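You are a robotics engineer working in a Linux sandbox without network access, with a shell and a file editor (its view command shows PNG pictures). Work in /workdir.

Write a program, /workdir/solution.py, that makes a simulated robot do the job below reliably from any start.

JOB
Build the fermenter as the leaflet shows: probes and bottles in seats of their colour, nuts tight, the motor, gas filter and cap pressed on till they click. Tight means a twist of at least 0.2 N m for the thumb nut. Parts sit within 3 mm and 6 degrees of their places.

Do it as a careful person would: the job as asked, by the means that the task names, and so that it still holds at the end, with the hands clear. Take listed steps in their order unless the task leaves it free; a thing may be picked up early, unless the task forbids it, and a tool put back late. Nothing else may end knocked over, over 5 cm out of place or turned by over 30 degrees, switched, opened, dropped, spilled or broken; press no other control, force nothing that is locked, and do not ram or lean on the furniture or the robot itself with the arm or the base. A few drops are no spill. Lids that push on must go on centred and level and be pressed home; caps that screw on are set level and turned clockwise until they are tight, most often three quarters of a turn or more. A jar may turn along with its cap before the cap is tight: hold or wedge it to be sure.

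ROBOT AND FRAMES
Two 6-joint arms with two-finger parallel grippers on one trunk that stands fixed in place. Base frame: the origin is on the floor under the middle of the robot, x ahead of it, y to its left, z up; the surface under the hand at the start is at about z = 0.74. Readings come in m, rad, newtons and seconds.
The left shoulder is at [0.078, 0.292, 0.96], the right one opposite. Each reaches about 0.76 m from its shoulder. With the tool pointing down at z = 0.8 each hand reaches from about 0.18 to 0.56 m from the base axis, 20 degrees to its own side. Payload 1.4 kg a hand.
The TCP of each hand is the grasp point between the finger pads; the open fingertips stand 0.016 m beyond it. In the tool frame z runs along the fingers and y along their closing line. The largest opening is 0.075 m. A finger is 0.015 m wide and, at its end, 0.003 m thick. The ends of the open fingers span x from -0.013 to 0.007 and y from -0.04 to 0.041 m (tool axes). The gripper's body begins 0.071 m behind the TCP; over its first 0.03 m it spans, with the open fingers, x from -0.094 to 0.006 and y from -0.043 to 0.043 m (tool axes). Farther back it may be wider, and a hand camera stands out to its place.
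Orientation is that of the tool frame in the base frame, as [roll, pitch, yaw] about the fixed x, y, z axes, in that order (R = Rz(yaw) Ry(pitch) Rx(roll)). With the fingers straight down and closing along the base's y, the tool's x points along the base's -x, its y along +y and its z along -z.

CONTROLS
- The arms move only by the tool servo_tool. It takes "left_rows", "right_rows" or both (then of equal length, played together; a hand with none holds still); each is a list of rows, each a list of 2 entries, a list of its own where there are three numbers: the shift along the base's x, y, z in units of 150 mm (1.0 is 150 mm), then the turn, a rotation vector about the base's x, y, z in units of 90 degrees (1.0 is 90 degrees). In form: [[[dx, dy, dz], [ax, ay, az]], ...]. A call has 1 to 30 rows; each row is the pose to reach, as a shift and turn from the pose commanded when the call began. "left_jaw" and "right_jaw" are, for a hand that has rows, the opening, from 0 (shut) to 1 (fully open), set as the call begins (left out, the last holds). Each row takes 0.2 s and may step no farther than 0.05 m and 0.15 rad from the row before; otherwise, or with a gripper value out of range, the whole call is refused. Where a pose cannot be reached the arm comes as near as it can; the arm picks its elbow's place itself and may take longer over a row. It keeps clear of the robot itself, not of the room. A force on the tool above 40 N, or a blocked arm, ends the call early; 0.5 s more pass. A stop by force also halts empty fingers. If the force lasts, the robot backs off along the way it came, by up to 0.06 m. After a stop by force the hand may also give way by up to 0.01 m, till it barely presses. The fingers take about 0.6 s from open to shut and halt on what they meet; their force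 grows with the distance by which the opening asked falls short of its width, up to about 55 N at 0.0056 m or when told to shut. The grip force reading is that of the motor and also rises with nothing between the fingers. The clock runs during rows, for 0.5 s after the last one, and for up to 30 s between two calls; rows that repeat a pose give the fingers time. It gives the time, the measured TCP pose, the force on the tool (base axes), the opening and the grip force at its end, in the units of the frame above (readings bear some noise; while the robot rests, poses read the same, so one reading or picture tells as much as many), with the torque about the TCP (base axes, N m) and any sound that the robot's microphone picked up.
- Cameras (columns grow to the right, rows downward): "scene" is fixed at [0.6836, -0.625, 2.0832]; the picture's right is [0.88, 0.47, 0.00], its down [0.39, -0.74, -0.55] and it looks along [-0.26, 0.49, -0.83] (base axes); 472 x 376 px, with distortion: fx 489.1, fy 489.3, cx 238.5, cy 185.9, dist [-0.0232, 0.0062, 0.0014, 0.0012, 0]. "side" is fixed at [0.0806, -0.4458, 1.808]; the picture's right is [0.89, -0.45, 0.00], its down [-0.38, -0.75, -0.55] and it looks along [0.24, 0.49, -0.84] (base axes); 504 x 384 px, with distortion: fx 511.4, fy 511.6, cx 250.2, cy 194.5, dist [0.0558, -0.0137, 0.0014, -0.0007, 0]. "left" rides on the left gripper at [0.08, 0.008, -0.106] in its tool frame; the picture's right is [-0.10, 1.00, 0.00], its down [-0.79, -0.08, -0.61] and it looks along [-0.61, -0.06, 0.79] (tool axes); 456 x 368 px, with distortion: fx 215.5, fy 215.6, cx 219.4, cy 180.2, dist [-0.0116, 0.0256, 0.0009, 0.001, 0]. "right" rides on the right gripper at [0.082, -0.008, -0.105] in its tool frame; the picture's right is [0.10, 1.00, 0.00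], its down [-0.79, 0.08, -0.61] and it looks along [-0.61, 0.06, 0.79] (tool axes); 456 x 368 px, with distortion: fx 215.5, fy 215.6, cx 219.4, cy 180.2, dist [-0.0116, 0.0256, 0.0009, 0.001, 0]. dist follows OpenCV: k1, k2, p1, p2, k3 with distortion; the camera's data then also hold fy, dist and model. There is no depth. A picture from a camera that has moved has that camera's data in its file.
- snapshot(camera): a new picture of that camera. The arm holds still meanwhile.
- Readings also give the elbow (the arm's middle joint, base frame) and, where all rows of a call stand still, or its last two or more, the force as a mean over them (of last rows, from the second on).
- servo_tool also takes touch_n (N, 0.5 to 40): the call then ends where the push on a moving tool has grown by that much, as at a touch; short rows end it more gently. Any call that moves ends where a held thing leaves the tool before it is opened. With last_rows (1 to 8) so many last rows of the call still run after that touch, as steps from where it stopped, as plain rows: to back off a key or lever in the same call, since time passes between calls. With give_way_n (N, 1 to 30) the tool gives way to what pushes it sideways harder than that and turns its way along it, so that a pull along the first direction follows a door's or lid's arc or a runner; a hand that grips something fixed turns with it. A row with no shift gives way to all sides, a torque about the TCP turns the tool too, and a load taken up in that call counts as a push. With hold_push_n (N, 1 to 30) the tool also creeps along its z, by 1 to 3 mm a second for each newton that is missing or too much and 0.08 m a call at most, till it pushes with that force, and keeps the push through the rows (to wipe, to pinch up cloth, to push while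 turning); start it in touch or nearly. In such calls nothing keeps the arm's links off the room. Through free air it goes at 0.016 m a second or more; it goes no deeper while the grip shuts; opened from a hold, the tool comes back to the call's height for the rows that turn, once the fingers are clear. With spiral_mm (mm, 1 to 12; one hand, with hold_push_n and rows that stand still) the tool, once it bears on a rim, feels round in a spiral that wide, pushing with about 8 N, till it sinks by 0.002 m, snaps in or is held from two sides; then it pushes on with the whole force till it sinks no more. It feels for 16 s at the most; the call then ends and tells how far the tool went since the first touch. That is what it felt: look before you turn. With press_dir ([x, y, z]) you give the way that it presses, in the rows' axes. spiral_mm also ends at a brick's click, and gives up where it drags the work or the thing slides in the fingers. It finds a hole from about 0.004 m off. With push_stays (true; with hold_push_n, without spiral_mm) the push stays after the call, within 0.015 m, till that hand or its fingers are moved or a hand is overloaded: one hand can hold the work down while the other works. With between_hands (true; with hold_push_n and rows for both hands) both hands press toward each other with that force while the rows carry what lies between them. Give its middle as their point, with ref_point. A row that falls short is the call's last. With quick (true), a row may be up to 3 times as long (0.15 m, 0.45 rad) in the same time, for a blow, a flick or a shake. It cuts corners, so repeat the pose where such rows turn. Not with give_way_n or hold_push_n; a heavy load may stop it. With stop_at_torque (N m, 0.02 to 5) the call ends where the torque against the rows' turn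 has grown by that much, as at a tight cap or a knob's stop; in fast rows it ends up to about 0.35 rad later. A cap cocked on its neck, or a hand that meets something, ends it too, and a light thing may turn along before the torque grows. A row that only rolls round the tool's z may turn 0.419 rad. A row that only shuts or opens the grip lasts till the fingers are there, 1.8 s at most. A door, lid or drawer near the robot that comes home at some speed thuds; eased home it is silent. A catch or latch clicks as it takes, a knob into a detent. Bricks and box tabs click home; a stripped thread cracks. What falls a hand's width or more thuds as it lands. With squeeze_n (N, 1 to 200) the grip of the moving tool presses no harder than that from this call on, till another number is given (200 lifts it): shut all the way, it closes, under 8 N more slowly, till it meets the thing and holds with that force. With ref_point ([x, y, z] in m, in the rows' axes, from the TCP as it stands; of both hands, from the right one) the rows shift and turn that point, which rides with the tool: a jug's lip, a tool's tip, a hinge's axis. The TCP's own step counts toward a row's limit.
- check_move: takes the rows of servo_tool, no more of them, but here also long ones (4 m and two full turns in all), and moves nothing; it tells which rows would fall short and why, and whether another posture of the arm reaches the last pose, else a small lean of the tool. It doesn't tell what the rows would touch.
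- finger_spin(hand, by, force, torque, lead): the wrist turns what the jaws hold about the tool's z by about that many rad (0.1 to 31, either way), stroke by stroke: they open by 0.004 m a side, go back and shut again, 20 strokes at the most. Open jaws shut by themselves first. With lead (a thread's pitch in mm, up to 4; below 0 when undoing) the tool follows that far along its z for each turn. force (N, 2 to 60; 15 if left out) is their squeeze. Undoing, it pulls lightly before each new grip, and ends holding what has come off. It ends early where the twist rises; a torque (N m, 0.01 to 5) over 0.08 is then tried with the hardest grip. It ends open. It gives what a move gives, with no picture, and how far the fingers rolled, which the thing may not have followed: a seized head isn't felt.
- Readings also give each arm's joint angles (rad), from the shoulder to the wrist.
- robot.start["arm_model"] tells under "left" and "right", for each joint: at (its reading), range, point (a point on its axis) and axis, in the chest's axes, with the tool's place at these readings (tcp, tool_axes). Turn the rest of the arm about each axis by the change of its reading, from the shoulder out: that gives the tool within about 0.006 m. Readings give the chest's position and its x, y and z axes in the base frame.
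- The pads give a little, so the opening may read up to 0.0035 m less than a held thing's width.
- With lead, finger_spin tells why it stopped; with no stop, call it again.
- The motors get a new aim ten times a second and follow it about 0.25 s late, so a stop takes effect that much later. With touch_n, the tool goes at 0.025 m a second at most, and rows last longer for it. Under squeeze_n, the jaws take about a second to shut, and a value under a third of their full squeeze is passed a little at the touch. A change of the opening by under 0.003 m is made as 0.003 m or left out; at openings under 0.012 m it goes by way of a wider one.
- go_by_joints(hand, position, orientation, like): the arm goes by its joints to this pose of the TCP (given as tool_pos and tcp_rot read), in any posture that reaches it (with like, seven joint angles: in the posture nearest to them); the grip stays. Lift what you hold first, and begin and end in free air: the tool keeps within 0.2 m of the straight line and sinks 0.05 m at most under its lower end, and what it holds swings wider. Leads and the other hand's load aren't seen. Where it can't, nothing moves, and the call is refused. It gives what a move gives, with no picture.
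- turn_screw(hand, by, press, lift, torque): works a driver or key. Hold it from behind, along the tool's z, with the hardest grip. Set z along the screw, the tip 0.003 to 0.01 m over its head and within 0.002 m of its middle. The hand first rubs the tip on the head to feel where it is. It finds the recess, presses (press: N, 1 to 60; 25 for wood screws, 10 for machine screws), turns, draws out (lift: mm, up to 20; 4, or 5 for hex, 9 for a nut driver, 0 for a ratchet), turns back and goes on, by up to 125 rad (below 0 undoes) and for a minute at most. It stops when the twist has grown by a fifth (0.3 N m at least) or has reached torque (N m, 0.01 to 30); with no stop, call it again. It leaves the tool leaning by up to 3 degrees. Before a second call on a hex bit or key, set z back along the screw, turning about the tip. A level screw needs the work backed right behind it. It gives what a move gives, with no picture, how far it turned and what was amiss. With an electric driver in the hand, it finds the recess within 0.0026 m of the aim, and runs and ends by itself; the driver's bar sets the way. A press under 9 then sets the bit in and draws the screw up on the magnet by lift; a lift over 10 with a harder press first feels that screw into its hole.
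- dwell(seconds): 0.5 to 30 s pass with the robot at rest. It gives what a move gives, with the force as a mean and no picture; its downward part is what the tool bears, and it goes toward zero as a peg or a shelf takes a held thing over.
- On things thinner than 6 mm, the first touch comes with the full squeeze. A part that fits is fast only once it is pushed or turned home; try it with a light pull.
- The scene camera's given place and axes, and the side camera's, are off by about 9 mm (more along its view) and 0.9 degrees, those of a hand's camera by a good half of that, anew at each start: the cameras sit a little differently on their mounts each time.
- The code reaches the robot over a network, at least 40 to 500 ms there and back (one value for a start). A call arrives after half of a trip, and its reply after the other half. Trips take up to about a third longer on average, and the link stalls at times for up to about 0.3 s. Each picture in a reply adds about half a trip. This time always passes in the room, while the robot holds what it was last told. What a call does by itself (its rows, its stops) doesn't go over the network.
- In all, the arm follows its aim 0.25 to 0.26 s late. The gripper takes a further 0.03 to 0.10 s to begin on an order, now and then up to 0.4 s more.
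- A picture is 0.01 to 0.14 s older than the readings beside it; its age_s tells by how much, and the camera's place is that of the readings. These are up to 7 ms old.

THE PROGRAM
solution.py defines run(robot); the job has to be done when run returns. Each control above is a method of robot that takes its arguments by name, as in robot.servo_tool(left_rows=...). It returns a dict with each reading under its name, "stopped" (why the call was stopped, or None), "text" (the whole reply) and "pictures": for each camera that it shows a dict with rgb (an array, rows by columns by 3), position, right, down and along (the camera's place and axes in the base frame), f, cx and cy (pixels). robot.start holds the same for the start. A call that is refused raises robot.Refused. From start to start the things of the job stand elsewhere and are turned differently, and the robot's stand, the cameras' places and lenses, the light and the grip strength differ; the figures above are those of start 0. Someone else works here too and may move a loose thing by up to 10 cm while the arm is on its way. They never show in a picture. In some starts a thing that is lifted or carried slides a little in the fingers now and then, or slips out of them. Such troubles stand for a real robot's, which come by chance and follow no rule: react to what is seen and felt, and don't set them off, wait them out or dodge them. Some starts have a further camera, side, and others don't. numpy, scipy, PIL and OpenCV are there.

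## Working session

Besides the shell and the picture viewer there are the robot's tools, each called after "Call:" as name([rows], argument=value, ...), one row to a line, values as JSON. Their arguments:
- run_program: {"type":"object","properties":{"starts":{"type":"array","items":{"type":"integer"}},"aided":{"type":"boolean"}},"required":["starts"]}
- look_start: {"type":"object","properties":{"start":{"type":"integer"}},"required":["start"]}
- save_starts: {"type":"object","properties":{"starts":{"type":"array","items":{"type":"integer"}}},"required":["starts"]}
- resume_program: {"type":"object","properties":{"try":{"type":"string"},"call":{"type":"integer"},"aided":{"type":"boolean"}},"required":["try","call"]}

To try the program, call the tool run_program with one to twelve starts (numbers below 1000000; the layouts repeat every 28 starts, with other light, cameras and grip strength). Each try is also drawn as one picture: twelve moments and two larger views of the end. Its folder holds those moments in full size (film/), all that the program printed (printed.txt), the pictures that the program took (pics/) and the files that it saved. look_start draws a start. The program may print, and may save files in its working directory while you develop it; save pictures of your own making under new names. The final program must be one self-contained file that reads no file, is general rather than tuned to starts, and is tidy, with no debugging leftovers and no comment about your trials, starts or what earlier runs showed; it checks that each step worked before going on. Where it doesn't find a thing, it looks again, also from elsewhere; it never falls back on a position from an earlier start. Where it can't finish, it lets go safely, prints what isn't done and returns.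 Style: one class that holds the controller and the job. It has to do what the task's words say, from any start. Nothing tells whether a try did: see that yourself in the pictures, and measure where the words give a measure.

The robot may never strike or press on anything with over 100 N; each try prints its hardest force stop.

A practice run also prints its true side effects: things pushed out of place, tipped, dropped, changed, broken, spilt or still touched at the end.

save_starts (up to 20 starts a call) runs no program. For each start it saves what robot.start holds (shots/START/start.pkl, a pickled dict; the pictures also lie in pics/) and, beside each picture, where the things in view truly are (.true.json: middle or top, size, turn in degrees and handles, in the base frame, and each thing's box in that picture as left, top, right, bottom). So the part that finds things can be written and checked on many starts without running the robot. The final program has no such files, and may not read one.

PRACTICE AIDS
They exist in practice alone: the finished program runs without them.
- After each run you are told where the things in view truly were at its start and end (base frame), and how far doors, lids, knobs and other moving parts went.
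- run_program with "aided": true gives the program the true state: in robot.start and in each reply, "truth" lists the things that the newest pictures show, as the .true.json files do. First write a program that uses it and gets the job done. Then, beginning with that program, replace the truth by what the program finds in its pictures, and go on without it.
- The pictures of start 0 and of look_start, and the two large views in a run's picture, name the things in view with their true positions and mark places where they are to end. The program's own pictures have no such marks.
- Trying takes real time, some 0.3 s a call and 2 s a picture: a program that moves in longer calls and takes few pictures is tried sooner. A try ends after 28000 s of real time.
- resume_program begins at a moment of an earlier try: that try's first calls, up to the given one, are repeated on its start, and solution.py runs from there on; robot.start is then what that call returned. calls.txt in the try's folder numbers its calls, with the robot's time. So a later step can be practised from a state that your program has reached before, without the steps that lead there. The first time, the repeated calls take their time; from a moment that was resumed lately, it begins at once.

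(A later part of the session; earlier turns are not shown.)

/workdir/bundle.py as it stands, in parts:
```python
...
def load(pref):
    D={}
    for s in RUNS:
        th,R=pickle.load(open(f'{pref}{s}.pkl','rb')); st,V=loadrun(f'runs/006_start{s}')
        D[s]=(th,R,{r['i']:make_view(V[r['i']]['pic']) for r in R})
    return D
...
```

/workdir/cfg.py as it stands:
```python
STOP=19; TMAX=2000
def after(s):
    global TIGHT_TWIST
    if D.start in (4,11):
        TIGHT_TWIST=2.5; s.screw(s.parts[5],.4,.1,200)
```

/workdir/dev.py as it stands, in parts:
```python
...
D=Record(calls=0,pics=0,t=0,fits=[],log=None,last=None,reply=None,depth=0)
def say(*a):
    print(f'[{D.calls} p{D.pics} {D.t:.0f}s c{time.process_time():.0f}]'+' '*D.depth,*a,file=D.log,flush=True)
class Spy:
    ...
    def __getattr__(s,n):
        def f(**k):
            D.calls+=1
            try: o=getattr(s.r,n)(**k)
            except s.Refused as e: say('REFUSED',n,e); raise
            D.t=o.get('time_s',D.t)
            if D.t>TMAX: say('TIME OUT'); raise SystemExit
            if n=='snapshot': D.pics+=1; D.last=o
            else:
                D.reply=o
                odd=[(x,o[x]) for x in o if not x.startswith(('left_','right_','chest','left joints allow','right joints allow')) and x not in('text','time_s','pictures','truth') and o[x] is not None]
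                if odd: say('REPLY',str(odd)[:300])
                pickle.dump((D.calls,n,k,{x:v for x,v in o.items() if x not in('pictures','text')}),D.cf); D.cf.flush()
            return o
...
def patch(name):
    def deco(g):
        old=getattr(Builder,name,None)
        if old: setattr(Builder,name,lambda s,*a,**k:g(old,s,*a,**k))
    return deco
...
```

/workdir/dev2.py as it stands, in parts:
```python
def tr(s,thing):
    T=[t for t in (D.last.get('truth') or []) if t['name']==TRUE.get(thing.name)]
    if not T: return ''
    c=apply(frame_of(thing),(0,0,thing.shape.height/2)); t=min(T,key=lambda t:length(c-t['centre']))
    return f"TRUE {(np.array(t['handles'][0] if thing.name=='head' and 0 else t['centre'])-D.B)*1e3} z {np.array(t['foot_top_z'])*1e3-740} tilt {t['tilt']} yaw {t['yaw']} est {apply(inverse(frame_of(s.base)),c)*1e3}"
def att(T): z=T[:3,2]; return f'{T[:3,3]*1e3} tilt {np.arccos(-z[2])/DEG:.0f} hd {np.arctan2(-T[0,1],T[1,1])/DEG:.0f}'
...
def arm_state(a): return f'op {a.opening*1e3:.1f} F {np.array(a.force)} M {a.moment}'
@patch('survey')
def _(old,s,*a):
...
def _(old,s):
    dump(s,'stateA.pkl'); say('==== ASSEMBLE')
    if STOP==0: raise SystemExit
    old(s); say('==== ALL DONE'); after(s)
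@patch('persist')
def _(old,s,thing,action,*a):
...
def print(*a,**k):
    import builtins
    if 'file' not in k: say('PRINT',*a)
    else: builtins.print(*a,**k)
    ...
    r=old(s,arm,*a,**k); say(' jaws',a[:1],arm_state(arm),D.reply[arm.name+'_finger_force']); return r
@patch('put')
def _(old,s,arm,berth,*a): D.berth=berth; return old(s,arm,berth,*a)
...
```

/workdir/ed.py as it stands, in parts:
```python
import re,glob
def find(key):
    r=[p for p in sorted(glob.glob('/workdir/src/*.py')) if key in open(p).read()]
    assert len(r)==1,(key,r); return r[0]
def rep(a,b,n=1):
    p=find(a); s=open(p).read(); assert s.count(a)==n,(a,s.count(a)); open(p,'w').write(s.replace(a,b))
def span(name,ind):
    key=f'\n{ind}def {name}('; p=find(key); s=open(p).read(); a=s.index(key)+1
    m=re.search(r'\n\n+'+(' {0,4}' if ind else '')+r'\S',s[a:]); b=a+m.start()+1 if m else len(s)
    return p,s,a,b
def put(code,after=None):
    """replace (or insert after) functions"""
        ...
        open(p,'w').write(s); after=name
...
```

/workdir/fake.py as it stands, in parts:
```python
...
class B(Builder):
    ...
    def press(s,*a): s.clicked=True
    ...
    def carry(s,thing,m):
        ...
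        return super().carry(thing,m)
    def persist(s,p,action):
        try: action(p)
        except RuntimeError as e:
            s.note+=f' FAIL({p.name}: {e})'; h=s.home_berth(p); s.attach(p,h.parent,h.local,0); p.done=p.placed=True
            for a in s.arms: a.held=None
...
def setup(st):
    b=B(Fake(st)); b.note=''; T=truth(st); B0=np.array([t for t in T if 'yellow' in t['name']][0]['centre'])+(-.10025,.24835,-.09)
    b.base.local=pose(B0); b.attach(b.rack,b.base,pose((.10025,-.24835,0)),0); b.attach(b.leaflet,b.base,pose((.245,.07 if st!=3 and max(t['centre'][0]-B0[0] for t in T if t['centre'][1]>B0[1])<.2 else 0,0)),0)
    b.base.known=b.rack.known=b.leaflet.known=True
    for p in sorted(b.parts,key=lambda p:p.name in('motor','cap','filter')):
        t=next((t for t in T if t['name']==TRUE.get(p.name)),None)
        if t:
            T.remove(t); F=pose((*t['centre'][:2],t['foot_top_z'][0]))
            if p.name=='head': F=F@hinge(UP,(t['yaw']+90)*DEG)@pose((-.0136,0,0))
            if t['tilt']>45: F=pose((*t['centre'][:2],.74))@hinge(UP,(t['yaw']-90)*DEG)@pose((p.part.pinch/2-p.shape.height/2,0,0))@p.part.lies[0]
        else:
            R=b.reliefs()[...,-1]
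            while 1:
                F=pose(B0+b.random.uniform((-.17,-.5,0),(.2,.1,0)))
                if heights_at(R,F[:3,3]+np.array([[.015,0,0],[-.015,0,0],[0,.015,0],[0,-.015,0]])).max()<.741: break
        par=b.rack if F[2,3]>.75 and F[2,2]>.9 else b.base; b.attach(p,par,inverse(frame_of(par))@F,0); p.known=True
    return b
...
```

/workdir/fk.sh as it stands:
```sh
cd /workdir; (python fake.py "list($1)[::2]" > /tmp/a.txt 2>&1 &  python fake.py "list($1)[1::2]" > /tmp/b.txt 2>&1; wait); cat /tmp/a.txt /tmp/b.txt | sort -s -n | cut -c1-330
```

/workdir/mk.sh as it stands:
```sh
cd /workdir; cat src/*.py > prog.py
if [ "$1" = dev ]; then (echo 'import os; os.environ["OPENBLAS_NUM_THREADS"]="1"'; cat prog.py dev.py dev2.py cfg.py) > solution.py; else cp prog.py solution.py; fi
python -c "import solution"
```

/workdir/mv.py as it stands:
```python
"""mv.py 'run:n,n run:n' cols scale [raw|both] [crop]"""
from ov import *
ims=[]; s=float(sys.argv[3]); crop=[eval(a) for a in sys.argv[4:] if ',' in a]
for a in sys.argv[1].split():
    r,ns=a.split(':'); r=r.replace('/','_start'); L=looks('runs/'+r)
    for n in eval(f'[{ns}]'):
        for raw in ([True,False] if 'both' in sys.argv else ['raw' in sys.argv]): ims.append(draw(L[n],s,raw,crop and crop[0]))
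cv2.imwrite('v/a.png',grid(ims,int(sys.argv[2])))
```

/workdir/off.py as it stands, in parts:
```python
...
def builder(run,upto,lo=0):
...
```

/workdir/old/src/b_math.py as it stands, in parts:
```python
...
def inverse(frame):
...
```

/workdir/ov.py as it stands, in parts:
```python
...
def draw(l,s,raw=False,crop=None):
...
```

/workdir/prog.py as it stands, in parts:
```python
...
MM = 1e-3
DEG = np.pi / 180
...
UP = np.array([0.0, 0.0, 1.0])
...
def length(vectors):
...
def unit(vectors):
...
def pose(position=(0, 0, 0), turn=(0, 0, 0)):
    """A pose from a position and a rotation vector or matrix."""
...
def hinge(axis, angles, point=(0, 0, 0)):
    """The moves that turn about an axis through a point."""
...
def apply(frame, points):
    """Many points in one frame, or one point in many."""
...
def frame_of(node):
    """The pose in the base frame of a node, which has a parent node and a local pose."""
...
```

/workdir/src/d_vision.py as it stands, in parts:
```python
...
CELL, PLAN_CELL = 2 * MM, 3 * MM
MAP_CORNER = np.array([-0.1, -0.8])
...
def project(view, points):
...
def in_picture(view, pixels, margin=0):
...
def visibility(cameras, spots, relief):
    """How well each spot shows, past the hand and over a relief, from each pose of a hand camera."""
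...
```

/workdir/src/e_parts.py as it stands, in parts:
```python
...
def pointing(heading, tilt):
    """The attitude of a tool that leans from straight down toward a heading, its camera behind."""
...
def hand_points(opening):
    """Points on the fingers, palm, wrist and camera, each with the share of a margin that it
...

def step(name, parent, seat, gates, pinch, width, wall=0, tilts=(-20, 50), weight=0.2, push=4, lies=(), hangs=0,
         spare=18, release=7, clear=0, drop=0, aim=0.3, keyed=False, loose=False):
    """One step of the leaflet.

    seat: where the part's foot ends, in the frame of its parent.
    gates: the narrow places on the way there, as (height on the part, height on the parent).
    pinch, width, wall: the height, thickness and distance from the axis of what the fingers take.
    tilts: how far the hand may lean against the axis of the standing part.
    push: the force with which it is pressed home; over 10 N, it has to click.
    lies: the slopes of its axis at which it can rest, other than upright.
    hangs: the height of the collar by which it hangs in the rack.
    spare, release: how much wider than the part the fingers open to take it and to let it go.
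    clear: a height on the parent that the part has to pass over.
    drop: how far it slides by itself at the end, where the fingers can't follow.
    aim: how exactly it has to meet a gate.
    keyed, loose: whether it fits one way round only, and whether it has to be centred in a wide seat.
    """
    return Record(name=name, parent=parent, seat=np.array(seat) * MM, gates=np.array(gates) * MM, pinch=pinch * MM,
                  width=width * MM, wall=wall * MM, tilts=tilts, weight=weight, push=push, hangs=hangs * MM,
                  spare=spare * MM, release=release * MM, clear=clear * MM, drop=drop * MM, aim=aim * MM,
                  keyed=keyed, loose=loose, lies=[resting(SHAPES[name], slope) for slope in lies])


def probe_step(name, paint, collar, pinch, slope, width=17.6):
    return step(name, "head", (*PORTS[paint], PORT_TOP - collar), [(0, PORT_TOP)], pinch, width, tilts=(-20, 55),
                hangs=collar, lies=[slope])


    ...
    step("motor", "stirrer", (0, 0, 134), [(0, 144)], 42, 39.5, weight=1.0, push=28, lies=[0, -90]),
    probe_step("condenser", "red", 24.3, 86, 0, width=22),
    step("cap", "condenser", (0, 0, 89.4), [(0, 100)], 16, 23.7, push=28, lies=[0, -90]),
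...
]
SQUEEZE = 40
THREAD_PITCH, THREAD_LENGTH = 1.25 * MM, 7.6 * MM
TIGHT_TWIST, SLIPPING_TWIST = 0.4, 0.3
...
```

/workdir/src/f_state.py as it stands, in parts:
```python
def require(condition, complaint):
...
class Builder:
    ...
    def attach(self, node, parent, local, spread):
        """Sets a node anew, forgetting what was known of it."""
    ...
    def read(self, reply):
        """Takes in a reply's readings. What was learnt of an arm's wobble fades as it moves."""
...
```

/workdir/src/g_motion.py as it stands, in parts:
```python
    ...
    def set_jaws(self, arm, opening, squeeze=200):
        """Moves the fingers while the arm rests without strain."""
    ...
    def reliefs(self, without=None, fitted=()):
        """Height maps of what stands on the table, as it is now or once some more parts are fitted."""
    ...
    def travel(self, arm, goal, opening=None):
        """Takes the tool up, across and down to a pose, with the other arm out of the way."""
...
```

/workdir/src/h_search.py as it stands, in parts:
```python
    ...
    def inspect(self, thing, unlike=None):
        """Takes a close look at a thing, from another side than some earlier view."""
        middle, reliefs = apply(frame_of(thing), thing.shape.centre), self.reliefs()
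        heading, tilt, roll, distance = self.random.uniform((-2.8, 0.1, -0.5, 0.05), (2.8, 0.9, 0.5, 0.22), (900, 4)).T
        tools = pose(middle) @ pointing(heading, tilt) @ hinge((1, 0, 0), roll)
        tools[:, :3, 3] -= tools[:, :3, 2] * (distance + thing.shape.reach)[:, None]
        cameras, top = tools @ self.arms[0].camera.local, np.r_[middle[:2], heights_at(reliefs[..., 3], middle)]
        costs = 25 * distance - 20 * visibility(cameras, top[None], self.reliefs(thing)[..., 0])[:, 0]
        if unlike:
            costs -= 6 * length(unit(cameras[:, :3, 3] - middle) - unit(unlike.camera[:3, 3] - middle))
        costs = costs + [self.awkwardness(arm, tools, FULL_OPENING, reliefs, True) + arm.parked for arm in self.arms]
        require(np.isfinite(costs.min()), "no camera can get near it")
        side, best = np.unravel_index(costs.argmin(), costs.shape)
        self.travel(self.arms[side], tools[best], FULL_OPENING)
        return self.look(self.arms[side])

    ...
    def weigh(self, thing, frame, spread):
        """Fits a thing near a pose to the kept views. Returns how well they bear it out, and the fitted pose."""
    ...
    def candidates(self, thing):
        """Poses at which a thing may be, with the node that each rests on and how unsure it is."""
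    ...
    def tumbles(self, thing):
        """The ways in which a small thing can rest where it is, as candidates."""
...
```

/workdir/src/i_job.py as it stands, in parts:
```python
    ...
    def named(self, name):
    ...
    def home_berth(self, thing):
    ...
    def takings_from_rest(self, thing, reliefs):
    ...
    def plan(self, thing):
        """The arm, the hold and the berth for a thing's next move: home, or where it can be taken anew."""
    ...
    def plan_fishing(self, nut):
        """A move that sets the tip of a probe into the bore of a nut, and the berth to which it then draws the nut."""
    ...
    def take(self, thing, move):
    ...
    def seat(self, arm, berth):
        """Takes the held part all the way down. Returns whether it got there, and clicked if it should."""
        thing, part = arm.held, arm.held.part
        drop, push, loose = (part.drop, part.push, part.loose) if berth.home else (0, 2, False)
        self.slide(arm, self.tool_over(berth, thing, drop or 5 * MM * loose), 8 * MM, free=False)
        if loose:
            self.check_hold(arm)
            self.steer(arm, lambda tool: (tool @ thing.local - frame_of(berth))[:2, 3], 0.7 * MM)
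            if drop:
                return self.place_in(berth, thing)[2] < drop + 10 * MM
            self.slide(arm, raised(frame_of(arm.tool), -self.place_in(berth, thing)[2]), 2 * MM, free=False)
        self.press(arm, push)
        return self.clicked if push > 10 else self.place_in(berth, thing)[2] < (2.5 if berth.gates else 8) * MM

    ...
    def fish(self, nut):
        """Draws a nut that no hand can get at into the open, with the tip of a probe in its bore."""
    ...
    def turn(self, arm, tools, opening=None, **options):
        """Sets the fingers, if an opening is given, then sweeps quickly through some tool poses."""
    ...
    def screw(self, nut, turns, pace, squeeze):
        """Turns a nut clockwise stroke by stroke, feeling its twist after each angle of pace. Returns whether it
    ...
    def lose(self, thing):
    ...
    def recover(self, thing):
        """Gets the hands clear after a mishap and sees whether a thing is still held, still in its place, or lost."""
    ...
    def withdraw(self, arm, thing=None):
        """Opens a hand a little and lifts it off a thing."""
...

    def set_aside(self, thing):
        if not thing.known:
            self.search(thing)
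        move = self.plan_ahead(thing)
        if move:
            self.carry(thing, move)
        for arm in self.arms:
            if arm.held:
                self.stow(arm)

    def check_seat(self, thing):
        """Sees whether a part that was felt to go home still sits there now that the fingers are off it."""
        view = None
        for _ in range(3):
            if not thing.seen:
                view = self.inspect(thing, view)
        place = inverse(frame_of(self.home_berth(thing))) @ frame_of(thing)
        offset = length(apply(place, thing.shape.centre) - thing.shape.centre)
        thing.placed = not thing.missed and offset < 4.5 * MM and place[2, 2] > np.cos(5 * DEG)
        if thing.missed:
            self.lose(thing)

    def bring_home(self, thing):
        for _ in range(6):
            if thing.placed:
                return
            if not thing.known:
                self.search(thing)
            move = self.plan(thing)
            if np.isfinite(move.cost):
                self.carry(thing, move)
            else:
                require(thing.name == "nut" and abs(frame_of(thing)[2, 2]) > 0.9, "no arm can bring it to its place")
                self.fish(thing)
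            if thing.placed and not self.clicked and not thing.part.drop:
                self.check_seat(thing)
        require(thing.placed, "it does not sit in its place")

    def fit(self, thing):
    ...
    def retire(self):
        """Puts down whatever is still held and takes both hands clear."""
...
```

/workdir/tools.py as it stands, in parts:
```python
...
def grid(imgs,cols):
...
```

```bash
cd /workdir && cat > /tmp/e3.py <<'E'
import sys; sys.path.insert(0,'/workdir')
from ed import *
put('''
    def sits_home(self, thing):
        place = inverse(frame_of(self.home_berth(thing))) @ frame_of(thing)
        return length(apply(place - np.eye(4), thing.shape.centre)) < 4.5 * MM and place[2, 2] > np.cos(5 * DEG)
''','set_aside')
put('''
    def check_seat(self, thing):
        """Sees whether a part that was felt to go home still sits there now that the fingers are off it."""
        view = None
        for _ in range(3):
            if not thing.seen:
                view = self.inspect(thing, view)
        thing.placed = self.sits_home(thing) and not thing.missed
        if thing.missed:
            self.lose(thing)

    def bring_home(self, thing):
        for _ in range(6):
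            if not thing.known:
                self.search(thing)
                thing.placed = self.sits_home(thing) and not thing.part.clicks
            if thing.placed:
                return
            move = self.plan(thing)
            if np.isfinite(move.cost):
                self.carry(thing, move)
            else:
                require(thing.name == "nut" and abs(frame_of(thing)[2, 2]) > 0.9, "no arm can bring it to its place")
                self.fish(thing)
            if thing.placed and not thing.part.clicks and not thing.part.drop:
                self.check_seat(thing)
        require(thing.placed, "it does not sit in its place")
''')
rep('weight=0.2, push=4, lies=(), hangs=0,','weight=0.2, lies=(), hangs=0,')
rep('keyed=False, loose=False):','keyed=False, loose=False, clicks=False):')
rep('    push: the force with which it is pressed home; over 10 N, it has to click.\n','')
rep('''    keyed, loose: whether it fits one way round only, and whether it has to be centred in a wide seat.
''','''    keyed, loose, clicks: whether it fits one way round only, has to be centred in a wide seat, has to click.
''')
rep('weight=weight, push=push, hangs','weight=weight, hangs')
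rep('keyed=keyed, loose=loose, lies','keyed=keyed, loose=loose, clicks=clicks, lies')
rep('push=28','clicks=True',3)
rep('SQUEEZE = 40\n','SQUEEZE, LIGHT_PUSH, FIRM_PUSH = 40, 3.5, 29\n')
rep('drop, push, loose = (part.drop, part.push, part.loose) if berth.home else (0, 2, False)','drop, loose, clicks = (part.drop, part.loose, part.clicks) if berth.home else (0, False, False)')
rep('self.press(arm, push)','self.press(arm, FIRM_PUSH if clicks else LIGHT_PUSH if berth.gates else 1.5)')
rep('self.clicked if push > 10 else','self.clicked if clicks else')
s=open('fake.py').read()
s=s.replace("@pose((p.part.pinch/2-p.shape.height/2,0,0))","")
s=s.replace("""        else:
            R=b.reliefs()""","""        elif real: F=pose((*(B0+real[p.name])[:2],.74))
        else:
            R=b.reliefs()""")
s=s.replace("""    for p in sorted(b.parts,key""","""    import glob
    real=glob.glob(f'runs/0[12]?_start{st}/stateA.pkl'); real=real and {t.name:t.local[:3,3] if t.part else t.local for t in pickle.load(open(max(real),'rb'))[0]['things']}
    if real: b.leaflet.local=real['leaflet']
    for p in sorted(b.parts,key""")
s=s.replace("""    def persist(s""","""    def fish(s,nut):
        s.robot.width=.0176; f=s.plan_fishing(nut); s.note+=f' FISH {f and (f.probe.name,f.move.arm.name,round(f.move.cost),round(f.cost),(frame_of(f.end)-frame_of(nut))[:2,3]*1e3)}'; return super().fish(nut)
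    def search(s,t):
        t.known=True; F=frame_of(t)
        if -.5<F[2,2]<-.1: t.local=inverse(frame_of(t.parent))@pose((*apply(F,t.shape.centre)[:2],.74))@hinge(UP,np.arctan2(F[1,2],F[0,2]))@t.part.lies[0]
    def persist(s""")
open('fake.py','w').write(s)
E
python /tmp/e3.py && ./mk.sh && time ./fk.sh "range(28)" | sed 's/T[lr][0-9]*//g' | cut -c1-200
```

```text
0 [380.8 200.3] 716s 303c 104p cpu23  conR20:32> conL30:24
1 [380.8 150.3] 707s 288c 98p cpu22  FAIL(condenser: no arm can bring it to its place) capR20:11>
2 [430.8  50.3] 657s 283c 102p cpu26  FISH ('yellow probe', 'right', 4, 9, array([ 13.9, -78.8])) bluR55:13 FAIL(condenser: no arm can bring it to its place)
3 [380.8  50.3] 698s 290c 103p cpu23  conR30:25 filR15:14>
4 [380.8 100.3] 686s 284c 98p cpu24  FAIL(condenser: no arm can bring it to its place) aciR0:8>
5 [330.8  50.3] 669s 280c 99p cpu22 
6 [330.8  50.3] 722s 302c 103p cpu25  filR5:13>
7 [430.8 200.3] 732s 303c 107p cpu29  FISH ('black tube', 'right', 7, 18, array([ 47. , -17.1])) nutR35:18> greL55:18 blaR55:15 FAIL(condenser: no arm can bring it to its place)
8 [330.8 100.3] 786s 313c 111p cpu31  nutR5:7> conR30:25 !500[r None 0/86 [353.3  82.6 965.8] op42] filR5:13> aciR90:22>
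9 [380.8 100.3] 698s 286c 98p cpu23  FAIL(condenser: no arm can bring it to its place) filR5:14>
10 [380.8  50.3] 664s 280c 99p cpu23  conR30:25
11 [430.8   0.3] 631s 278c 99p cpu21  conR30:24
12 [380.8 200.3] 757s 318c 108p cpu27  conR20:32> conL30:24 filR10:13>
13 [380.8 100.3] 672s 282c 98p cpu23  FAIL(condenser: no arm can bring it to its place) aciR5:7>
14 [330.8 100.3] 677s 279c 99p cpu23  conR30:25 !500[r None 0/103 [352.7  82.5 965.1] op42]
15 [330.8   0.3] 714s 301c 105p cpu26  nutR10:34 stiR78:15 filR10:13>
16 [430.8 150.3] 735s 302c 103p cpu18  greR55:17 bluR45:15 FAIL(condenser: no arm can bring it to its place) capR0:11> aciR5:8>
17 [430.8 100.3] 660s 277c 95p cpu20  greR45:16 bluR40:14 FAIL(condenser: no arm can bring it to its place) filL15:16
18 [330.8 200.3] 724s 308c 108p cpu27  nutL10:6> nutL0:17 conR15:15>
19 [330.8   0.3] 731s 303c 107p cpu25  nutL5:10> filR20:14>
20 [380.8 100.3] 676s 281c 98p cpu17  FAIL(condenser: no arm can bring it to its place) aciR15:8>
21 [430.8  50.3] 616s 264c 94p cpu13  bluR35:13 FAIL(condenser: no arm can bring it to its place)
22 [380.8 100.3] 602s 258c 94p cpu18  FAIL(condenser: no arm can bring it to its place)
23 [380.8  50.3] 707s 297c 103p cpu17  conR30:25 aciR35:12>
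24 [430.8  50.3] 627s 266c 95p cpu16  bluR35:13 FAIL(condenser: no arm can bring it to its place)
25 [380.8  50.3] 681s 283c 103p cpu15  conR30:25 aciR15:8>
26 [380.8 150.3] 641s 270c 94p cpu16  FAIL(condenser: no arm can bring it to its place)
27 [330.8 150.3] 756s 312c 108p cpu24  nutL10:16> conR10:31> conL30:24
real	5m15.017s
user	10m0.085s
sys	0m7.496s
```

```bash
cd /workdir && cat > /tmp/e4.py <<'E'
import sys; sys.path.insert(0,'/workdir')
from ed import *
rep('probe_step("condenser", "red", 24.3, 86, 0, width=22),','probe_step("condenser", "red", 24.3, 103.5, 0, width=11.8, spare=6.5),')
rep('slope, width=17.6):','slope, width=17.6, spare=18):')
rep('hangs=collar, lies=[slope])','hangs=collar, lies=[slope], spare=spare)')
s=open('dev2.py').read()
s=s.replace("@patch('put')","@patch('bring')")
s+='''@patch('plan_fishing')
def _(old,s,nut):
    f=old(s,nut); say('FISH',f and (f.probe.name,f.move.arm.name,round(f.move.cost),round(f.cost),(frame_of(f.end)-frame_of(nut))[:2,3]*1e3)); return f
@patch('search')
def _(old,s,t):
    say('SEARCH',t.name); r=old(s,t); say('FOUND',t.name,'axis',frame_of(t)[:3,2]*100,tr(s,t)); return r
@patch('inspect')
def _(old,s,t,*a):
    r=old(s,t,*a); say('INSPECTED',t.name,t.seen,t.missed); return r
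'''
s=s.replace("@patch('survey')","@patch('prepare')")
open('dev2.py','w').write(s)
s=open('dev.py').read()
s=s.replace("x not in('text','time_s','pictures','truth')","x not in('text','time_s','pictures','truth','stops so far')")
open('dev.py','w').write(s)
open('cfg.py','w').write('''STOP=19; TMAX=2500
def after(s):
    global TIGHT_TWIST,SLIPPING_TWIST
    if D.start in (17,21):
        TIGHT_TWIST=SLIPPING_TWIST=2.5; s.screw(s.parts[5],.4,.18,200)
''')
E
python /tmp/e4.py && ./mk.sh dev && python fake.py "[0]"
cat > /tmp/t.py <<'E'
import sys; sys.path.insert(0,'/workdir')
from off import *
b,L=builder('runs/019_start9',55,53)
l=L[55]
for t,(n,f,k) in zip(b.things,l['things']):
    if t.part or n in('rack','leaflet'): b.attach(t,b.base,inverse(frame_of(b.base))@f,0); t.known=k
t=b.parts[5]; t.known=False
for p,f,s in b.tumbles(t): print(round(f[2,2],1),round(b.weigh(t,f,s)[0],2),end='; ')
b.views=[]; b,L=builder('runs/019_start9',52,50)
for t,(n,f,k) in zip(b.things,l['things']):
    if t.part or n in('rack','leaflet'): b.attach(t,b.base,inverse(frame_of(b.base))@f,0); t.known=k
t=b.parts[5]; t.known=False; print()
for p,f,s in b.candidates(t): print(round(f[2,2],1),round(b.weigh(t,f,s)[0],2),end='; ')
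E
python /tmp/t.py
```

```text
0 [380.8 200.3] 693s 292c 100p cpu19 Tl180Tl180Tl180 conR55:14Traceback (most recent call last):
  File "/tmp/t.py", line 3, in <module>
    b,L=builder('runs/019_start9',55,53)
        ~~~~~~~^^^^^^^^^^^^^^^^^^^^^^^^^
  File "/workdir/off.py", line 7, in builder
    b=Builder(Record(start=pickle.load(open(f'shots/{st}/start.pkl','rb'))))
  File "/workdir/prog.py", line 865, in __init__
    self.robot, self.troubles = robot, (RuntimeError, ValueError, robot.Refused)
                                                                  ^^^^^^^^^^^^^
AttributeError: 'types.SimpleNamespace' object has no attribute 'Refused'
```

```bash
cd /workdir && sed -i 's/Record(start=pickle/Record(Refused=KeyError,start=pickle/' off.py && python /tmp/t.py
```

```text
1.0 0.49; 0.5 0.35; 0.5 0.37; 0.5 0.39; 0.5 0.37; 0.5 0.41; 0.5 0.45; 0.5 0.59; 0.5 0.54; 0.5 0.61; 0.5 0.47; 0.5 0.53; 0.5 0.47; 0.0 0.34; 0.0 0.43; 0.0 0.38; 0.0 0.32; 0.0 0.34; 0.0 0.44; 0.0 0.42; 0.0 0.41; 0.0 0.39; 0.0 0.33; 0.0 0.27; 0.0 0.3; -1.0 0.51; 
1.0 0.0; 1.0 0.5; 1.0 0.48; 1.0 0.01; 1.0 0.0; 1.0 0.01; 0.5 0.33; 0.5 0.33; 0.5 0.48; 0.5 0.3; 0.5 0.0; 0.0 0.41; 0.0 0.0; 0.0 0.35; 0.0 0.01; 0.0 0.0; -1.0 0.44; -1.0 0.0; -1.0 0.0; -1.0 0.44; -1.0 0.0; 
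```

```bash
cd /workdir && cat > /tmp/t.py <<'E'
import sys; sys.path.insert(0,'/workdir')
from off import *
b,L=builder('runs/019_start9',70,50)
ims=[]
for v in b.views:
    l=L[v.n]; f=[x for x in l['things']][9][1]; p=project(v,apply(inverse(l['camera'])@f,(0,0,.01)))
    if in_picture(v,p,15): ims.append(draw(l,5,True,(455-p[0].round(),367-p[1].round(),56,56)))
cv2.imwrite('v/a.png',grid([cv2.resize(i,(280,280)) for i in ims[:15]],5))
E
python /tmp/t.py
```

```text
(no output)
```

View /workdir/v/a.png

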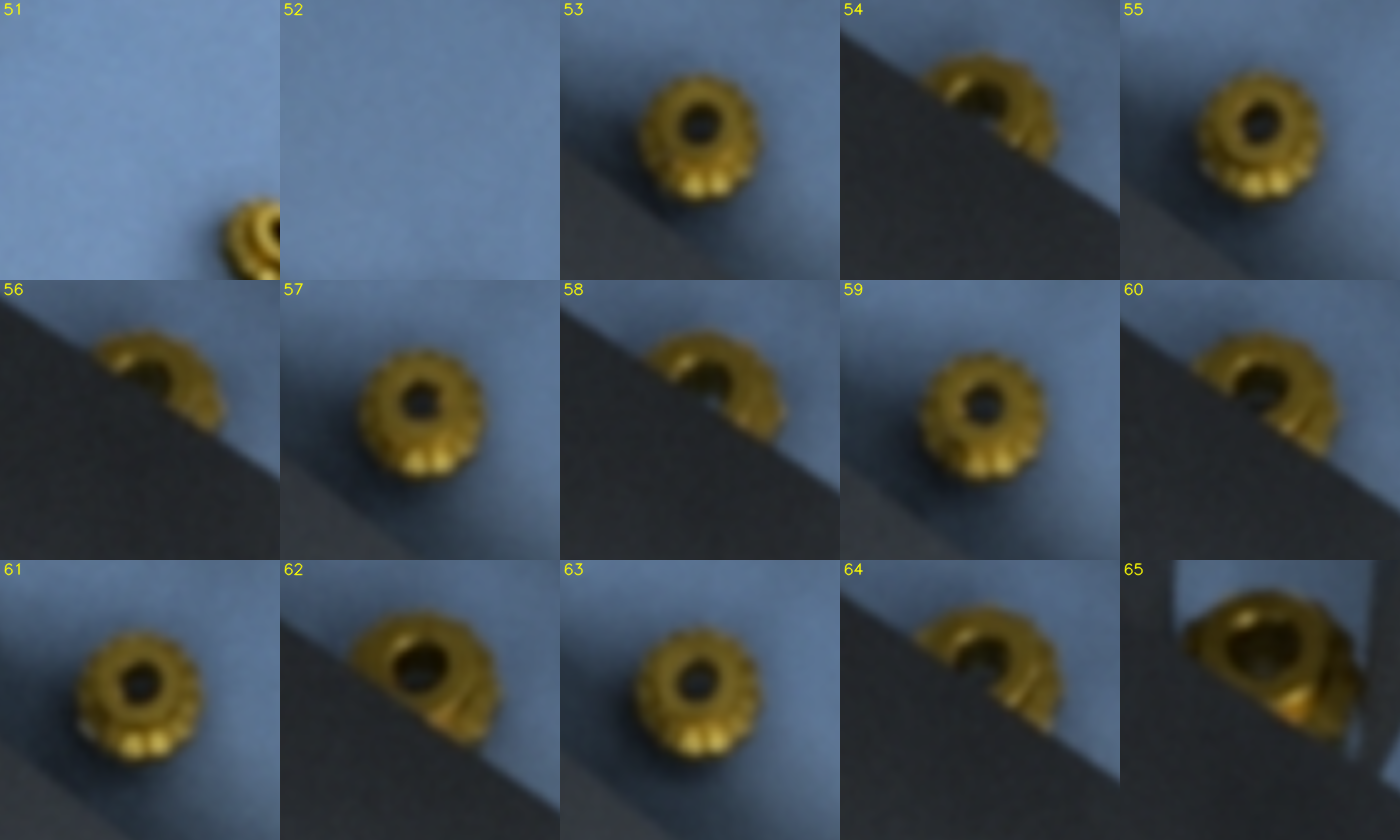

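```bash
cd /workdir && cat > /tmp/e5.py <<'E'
import sys; sys.path.insert(0,'/workdir')
from ed import *
rep('''        costs = 25 * distance - 20 * visibility(cameras, top[None], self.reliefs(thing)[..., 0])[:, 0]
        if unlike:
            costs -= 6 * length(unit(cameras[:, :3, 3] - middle) - unit(unlike.camera[:3, 3] - middle))
''','''        sides, shown = unit(cameras[:, :3, 3] - middle), visibility(cameras, top[None], self.reliefs(thing)[..., 0])
        costs = 25 * distance + 12 * abs(sides[:, 2] - 0.5) - 20 * shown[:, 0]
        if unlike:
            costs -= 6 * length(sides - unit(unlike.camera[:3, 3] - middle))
''')
rep('"""Takes a close look at a thing,','"""Takes a close, slanting look at a thing,')
s=open('dev2.py').read()
s=s.replace("    if STOP==0: raise SystemExit\n","    if STOP==0: raise SystemExit\n    if before(s): return\n")
open('dev2.py','w').write(s)
open('cfg.py','a').write('''def before(s):
    if D.start not in (33,38): return
    names=['cap','nut','filter','motor']*3+(['vial','yellow probe','cage','stirrer','acid bottle','condenser']*2 if D.start==33 else ['blue probe','alkali bottle','black tube','vessel','green tube']*2)
    for n in names:
        t=s.named(n); say('==== DROP',n)
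        if D.t>1700: break
        try:
            if not t.known: s.search(t)
            R=s.reliefs(t); k=s.takings_from_rest(t,R); require(np.isfinite(k.costs.min()),'no grasp'); a,h=np.unravel_index(k.costs.argmin(),k.costs.shape); arm=s.arms[a]
            m=Record(arm=arm,hold=k.holds[h],turn=k.turns[a,h],opening=k.opening); say('take',att(frame_of(t)@m.turn@m.hold),k.costs.min()); s.take(t,m)
            P=np.c_[s.random.uniform((.3,-.6 if a else .2),(.42,-.2 if a else .6),(300,2)),np.full(300,.74)]
            occ=np.argwhere(R[...,0]>.745)[::7]*CELL+MAP_CORNER; p=P[length(P[:,None,:2]-occ).min(1).argmax()]
            tilt=np.arccos(-frame_of(arm.tool)[2,2]); T=pointing(0,min(tilt+s.random.uniform(.6,1.1),1.1))
            low=min(apply(T@t.local,t.shape.points)[:,2].min()-.03,apply(T,hand_points(.05)[0])[:,2].min()-.02)
            s.travel(arm,pose(p-UP*low)@T); s.set_jaws(arm,.06); s.lose(t); arm.held=None; s.withdraw(arm); s.search(t)
        except s.troubles as e:
            say('PRINT',n,e)
            try: s.recover(s.parts[2])
            except s.troubles as e: say('PRINT rec',e)
    return True
''')
E
python /tmp/e5.py && ./mk.sh dev && python - <<'E'
import sys; sys.path.insert(0,'/workdir')
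from fake import *
b=setup(5); t=b.named('cap')
v=b.inspect(t); print([ (frame_of(a.camera)[:3,3]-frame_of(t)[:3,3])*1e3 for a in b.arms]); b.inspect(t,Record(camera=frame_of(b.arms[1].camera))); print([ (frame_of(a.camera)[:3,3]-frame_of(t)[:3,3])*1e3 for a in b.arms]); b.retire()
E
```

```text
[array([-115.9,  669.1,  378.9]), array([  62.6, -140.3,  126.2])]
[array([ 17.6, 241.5, 149.3]), array([-115.4, -278.5,  377.8])]
```

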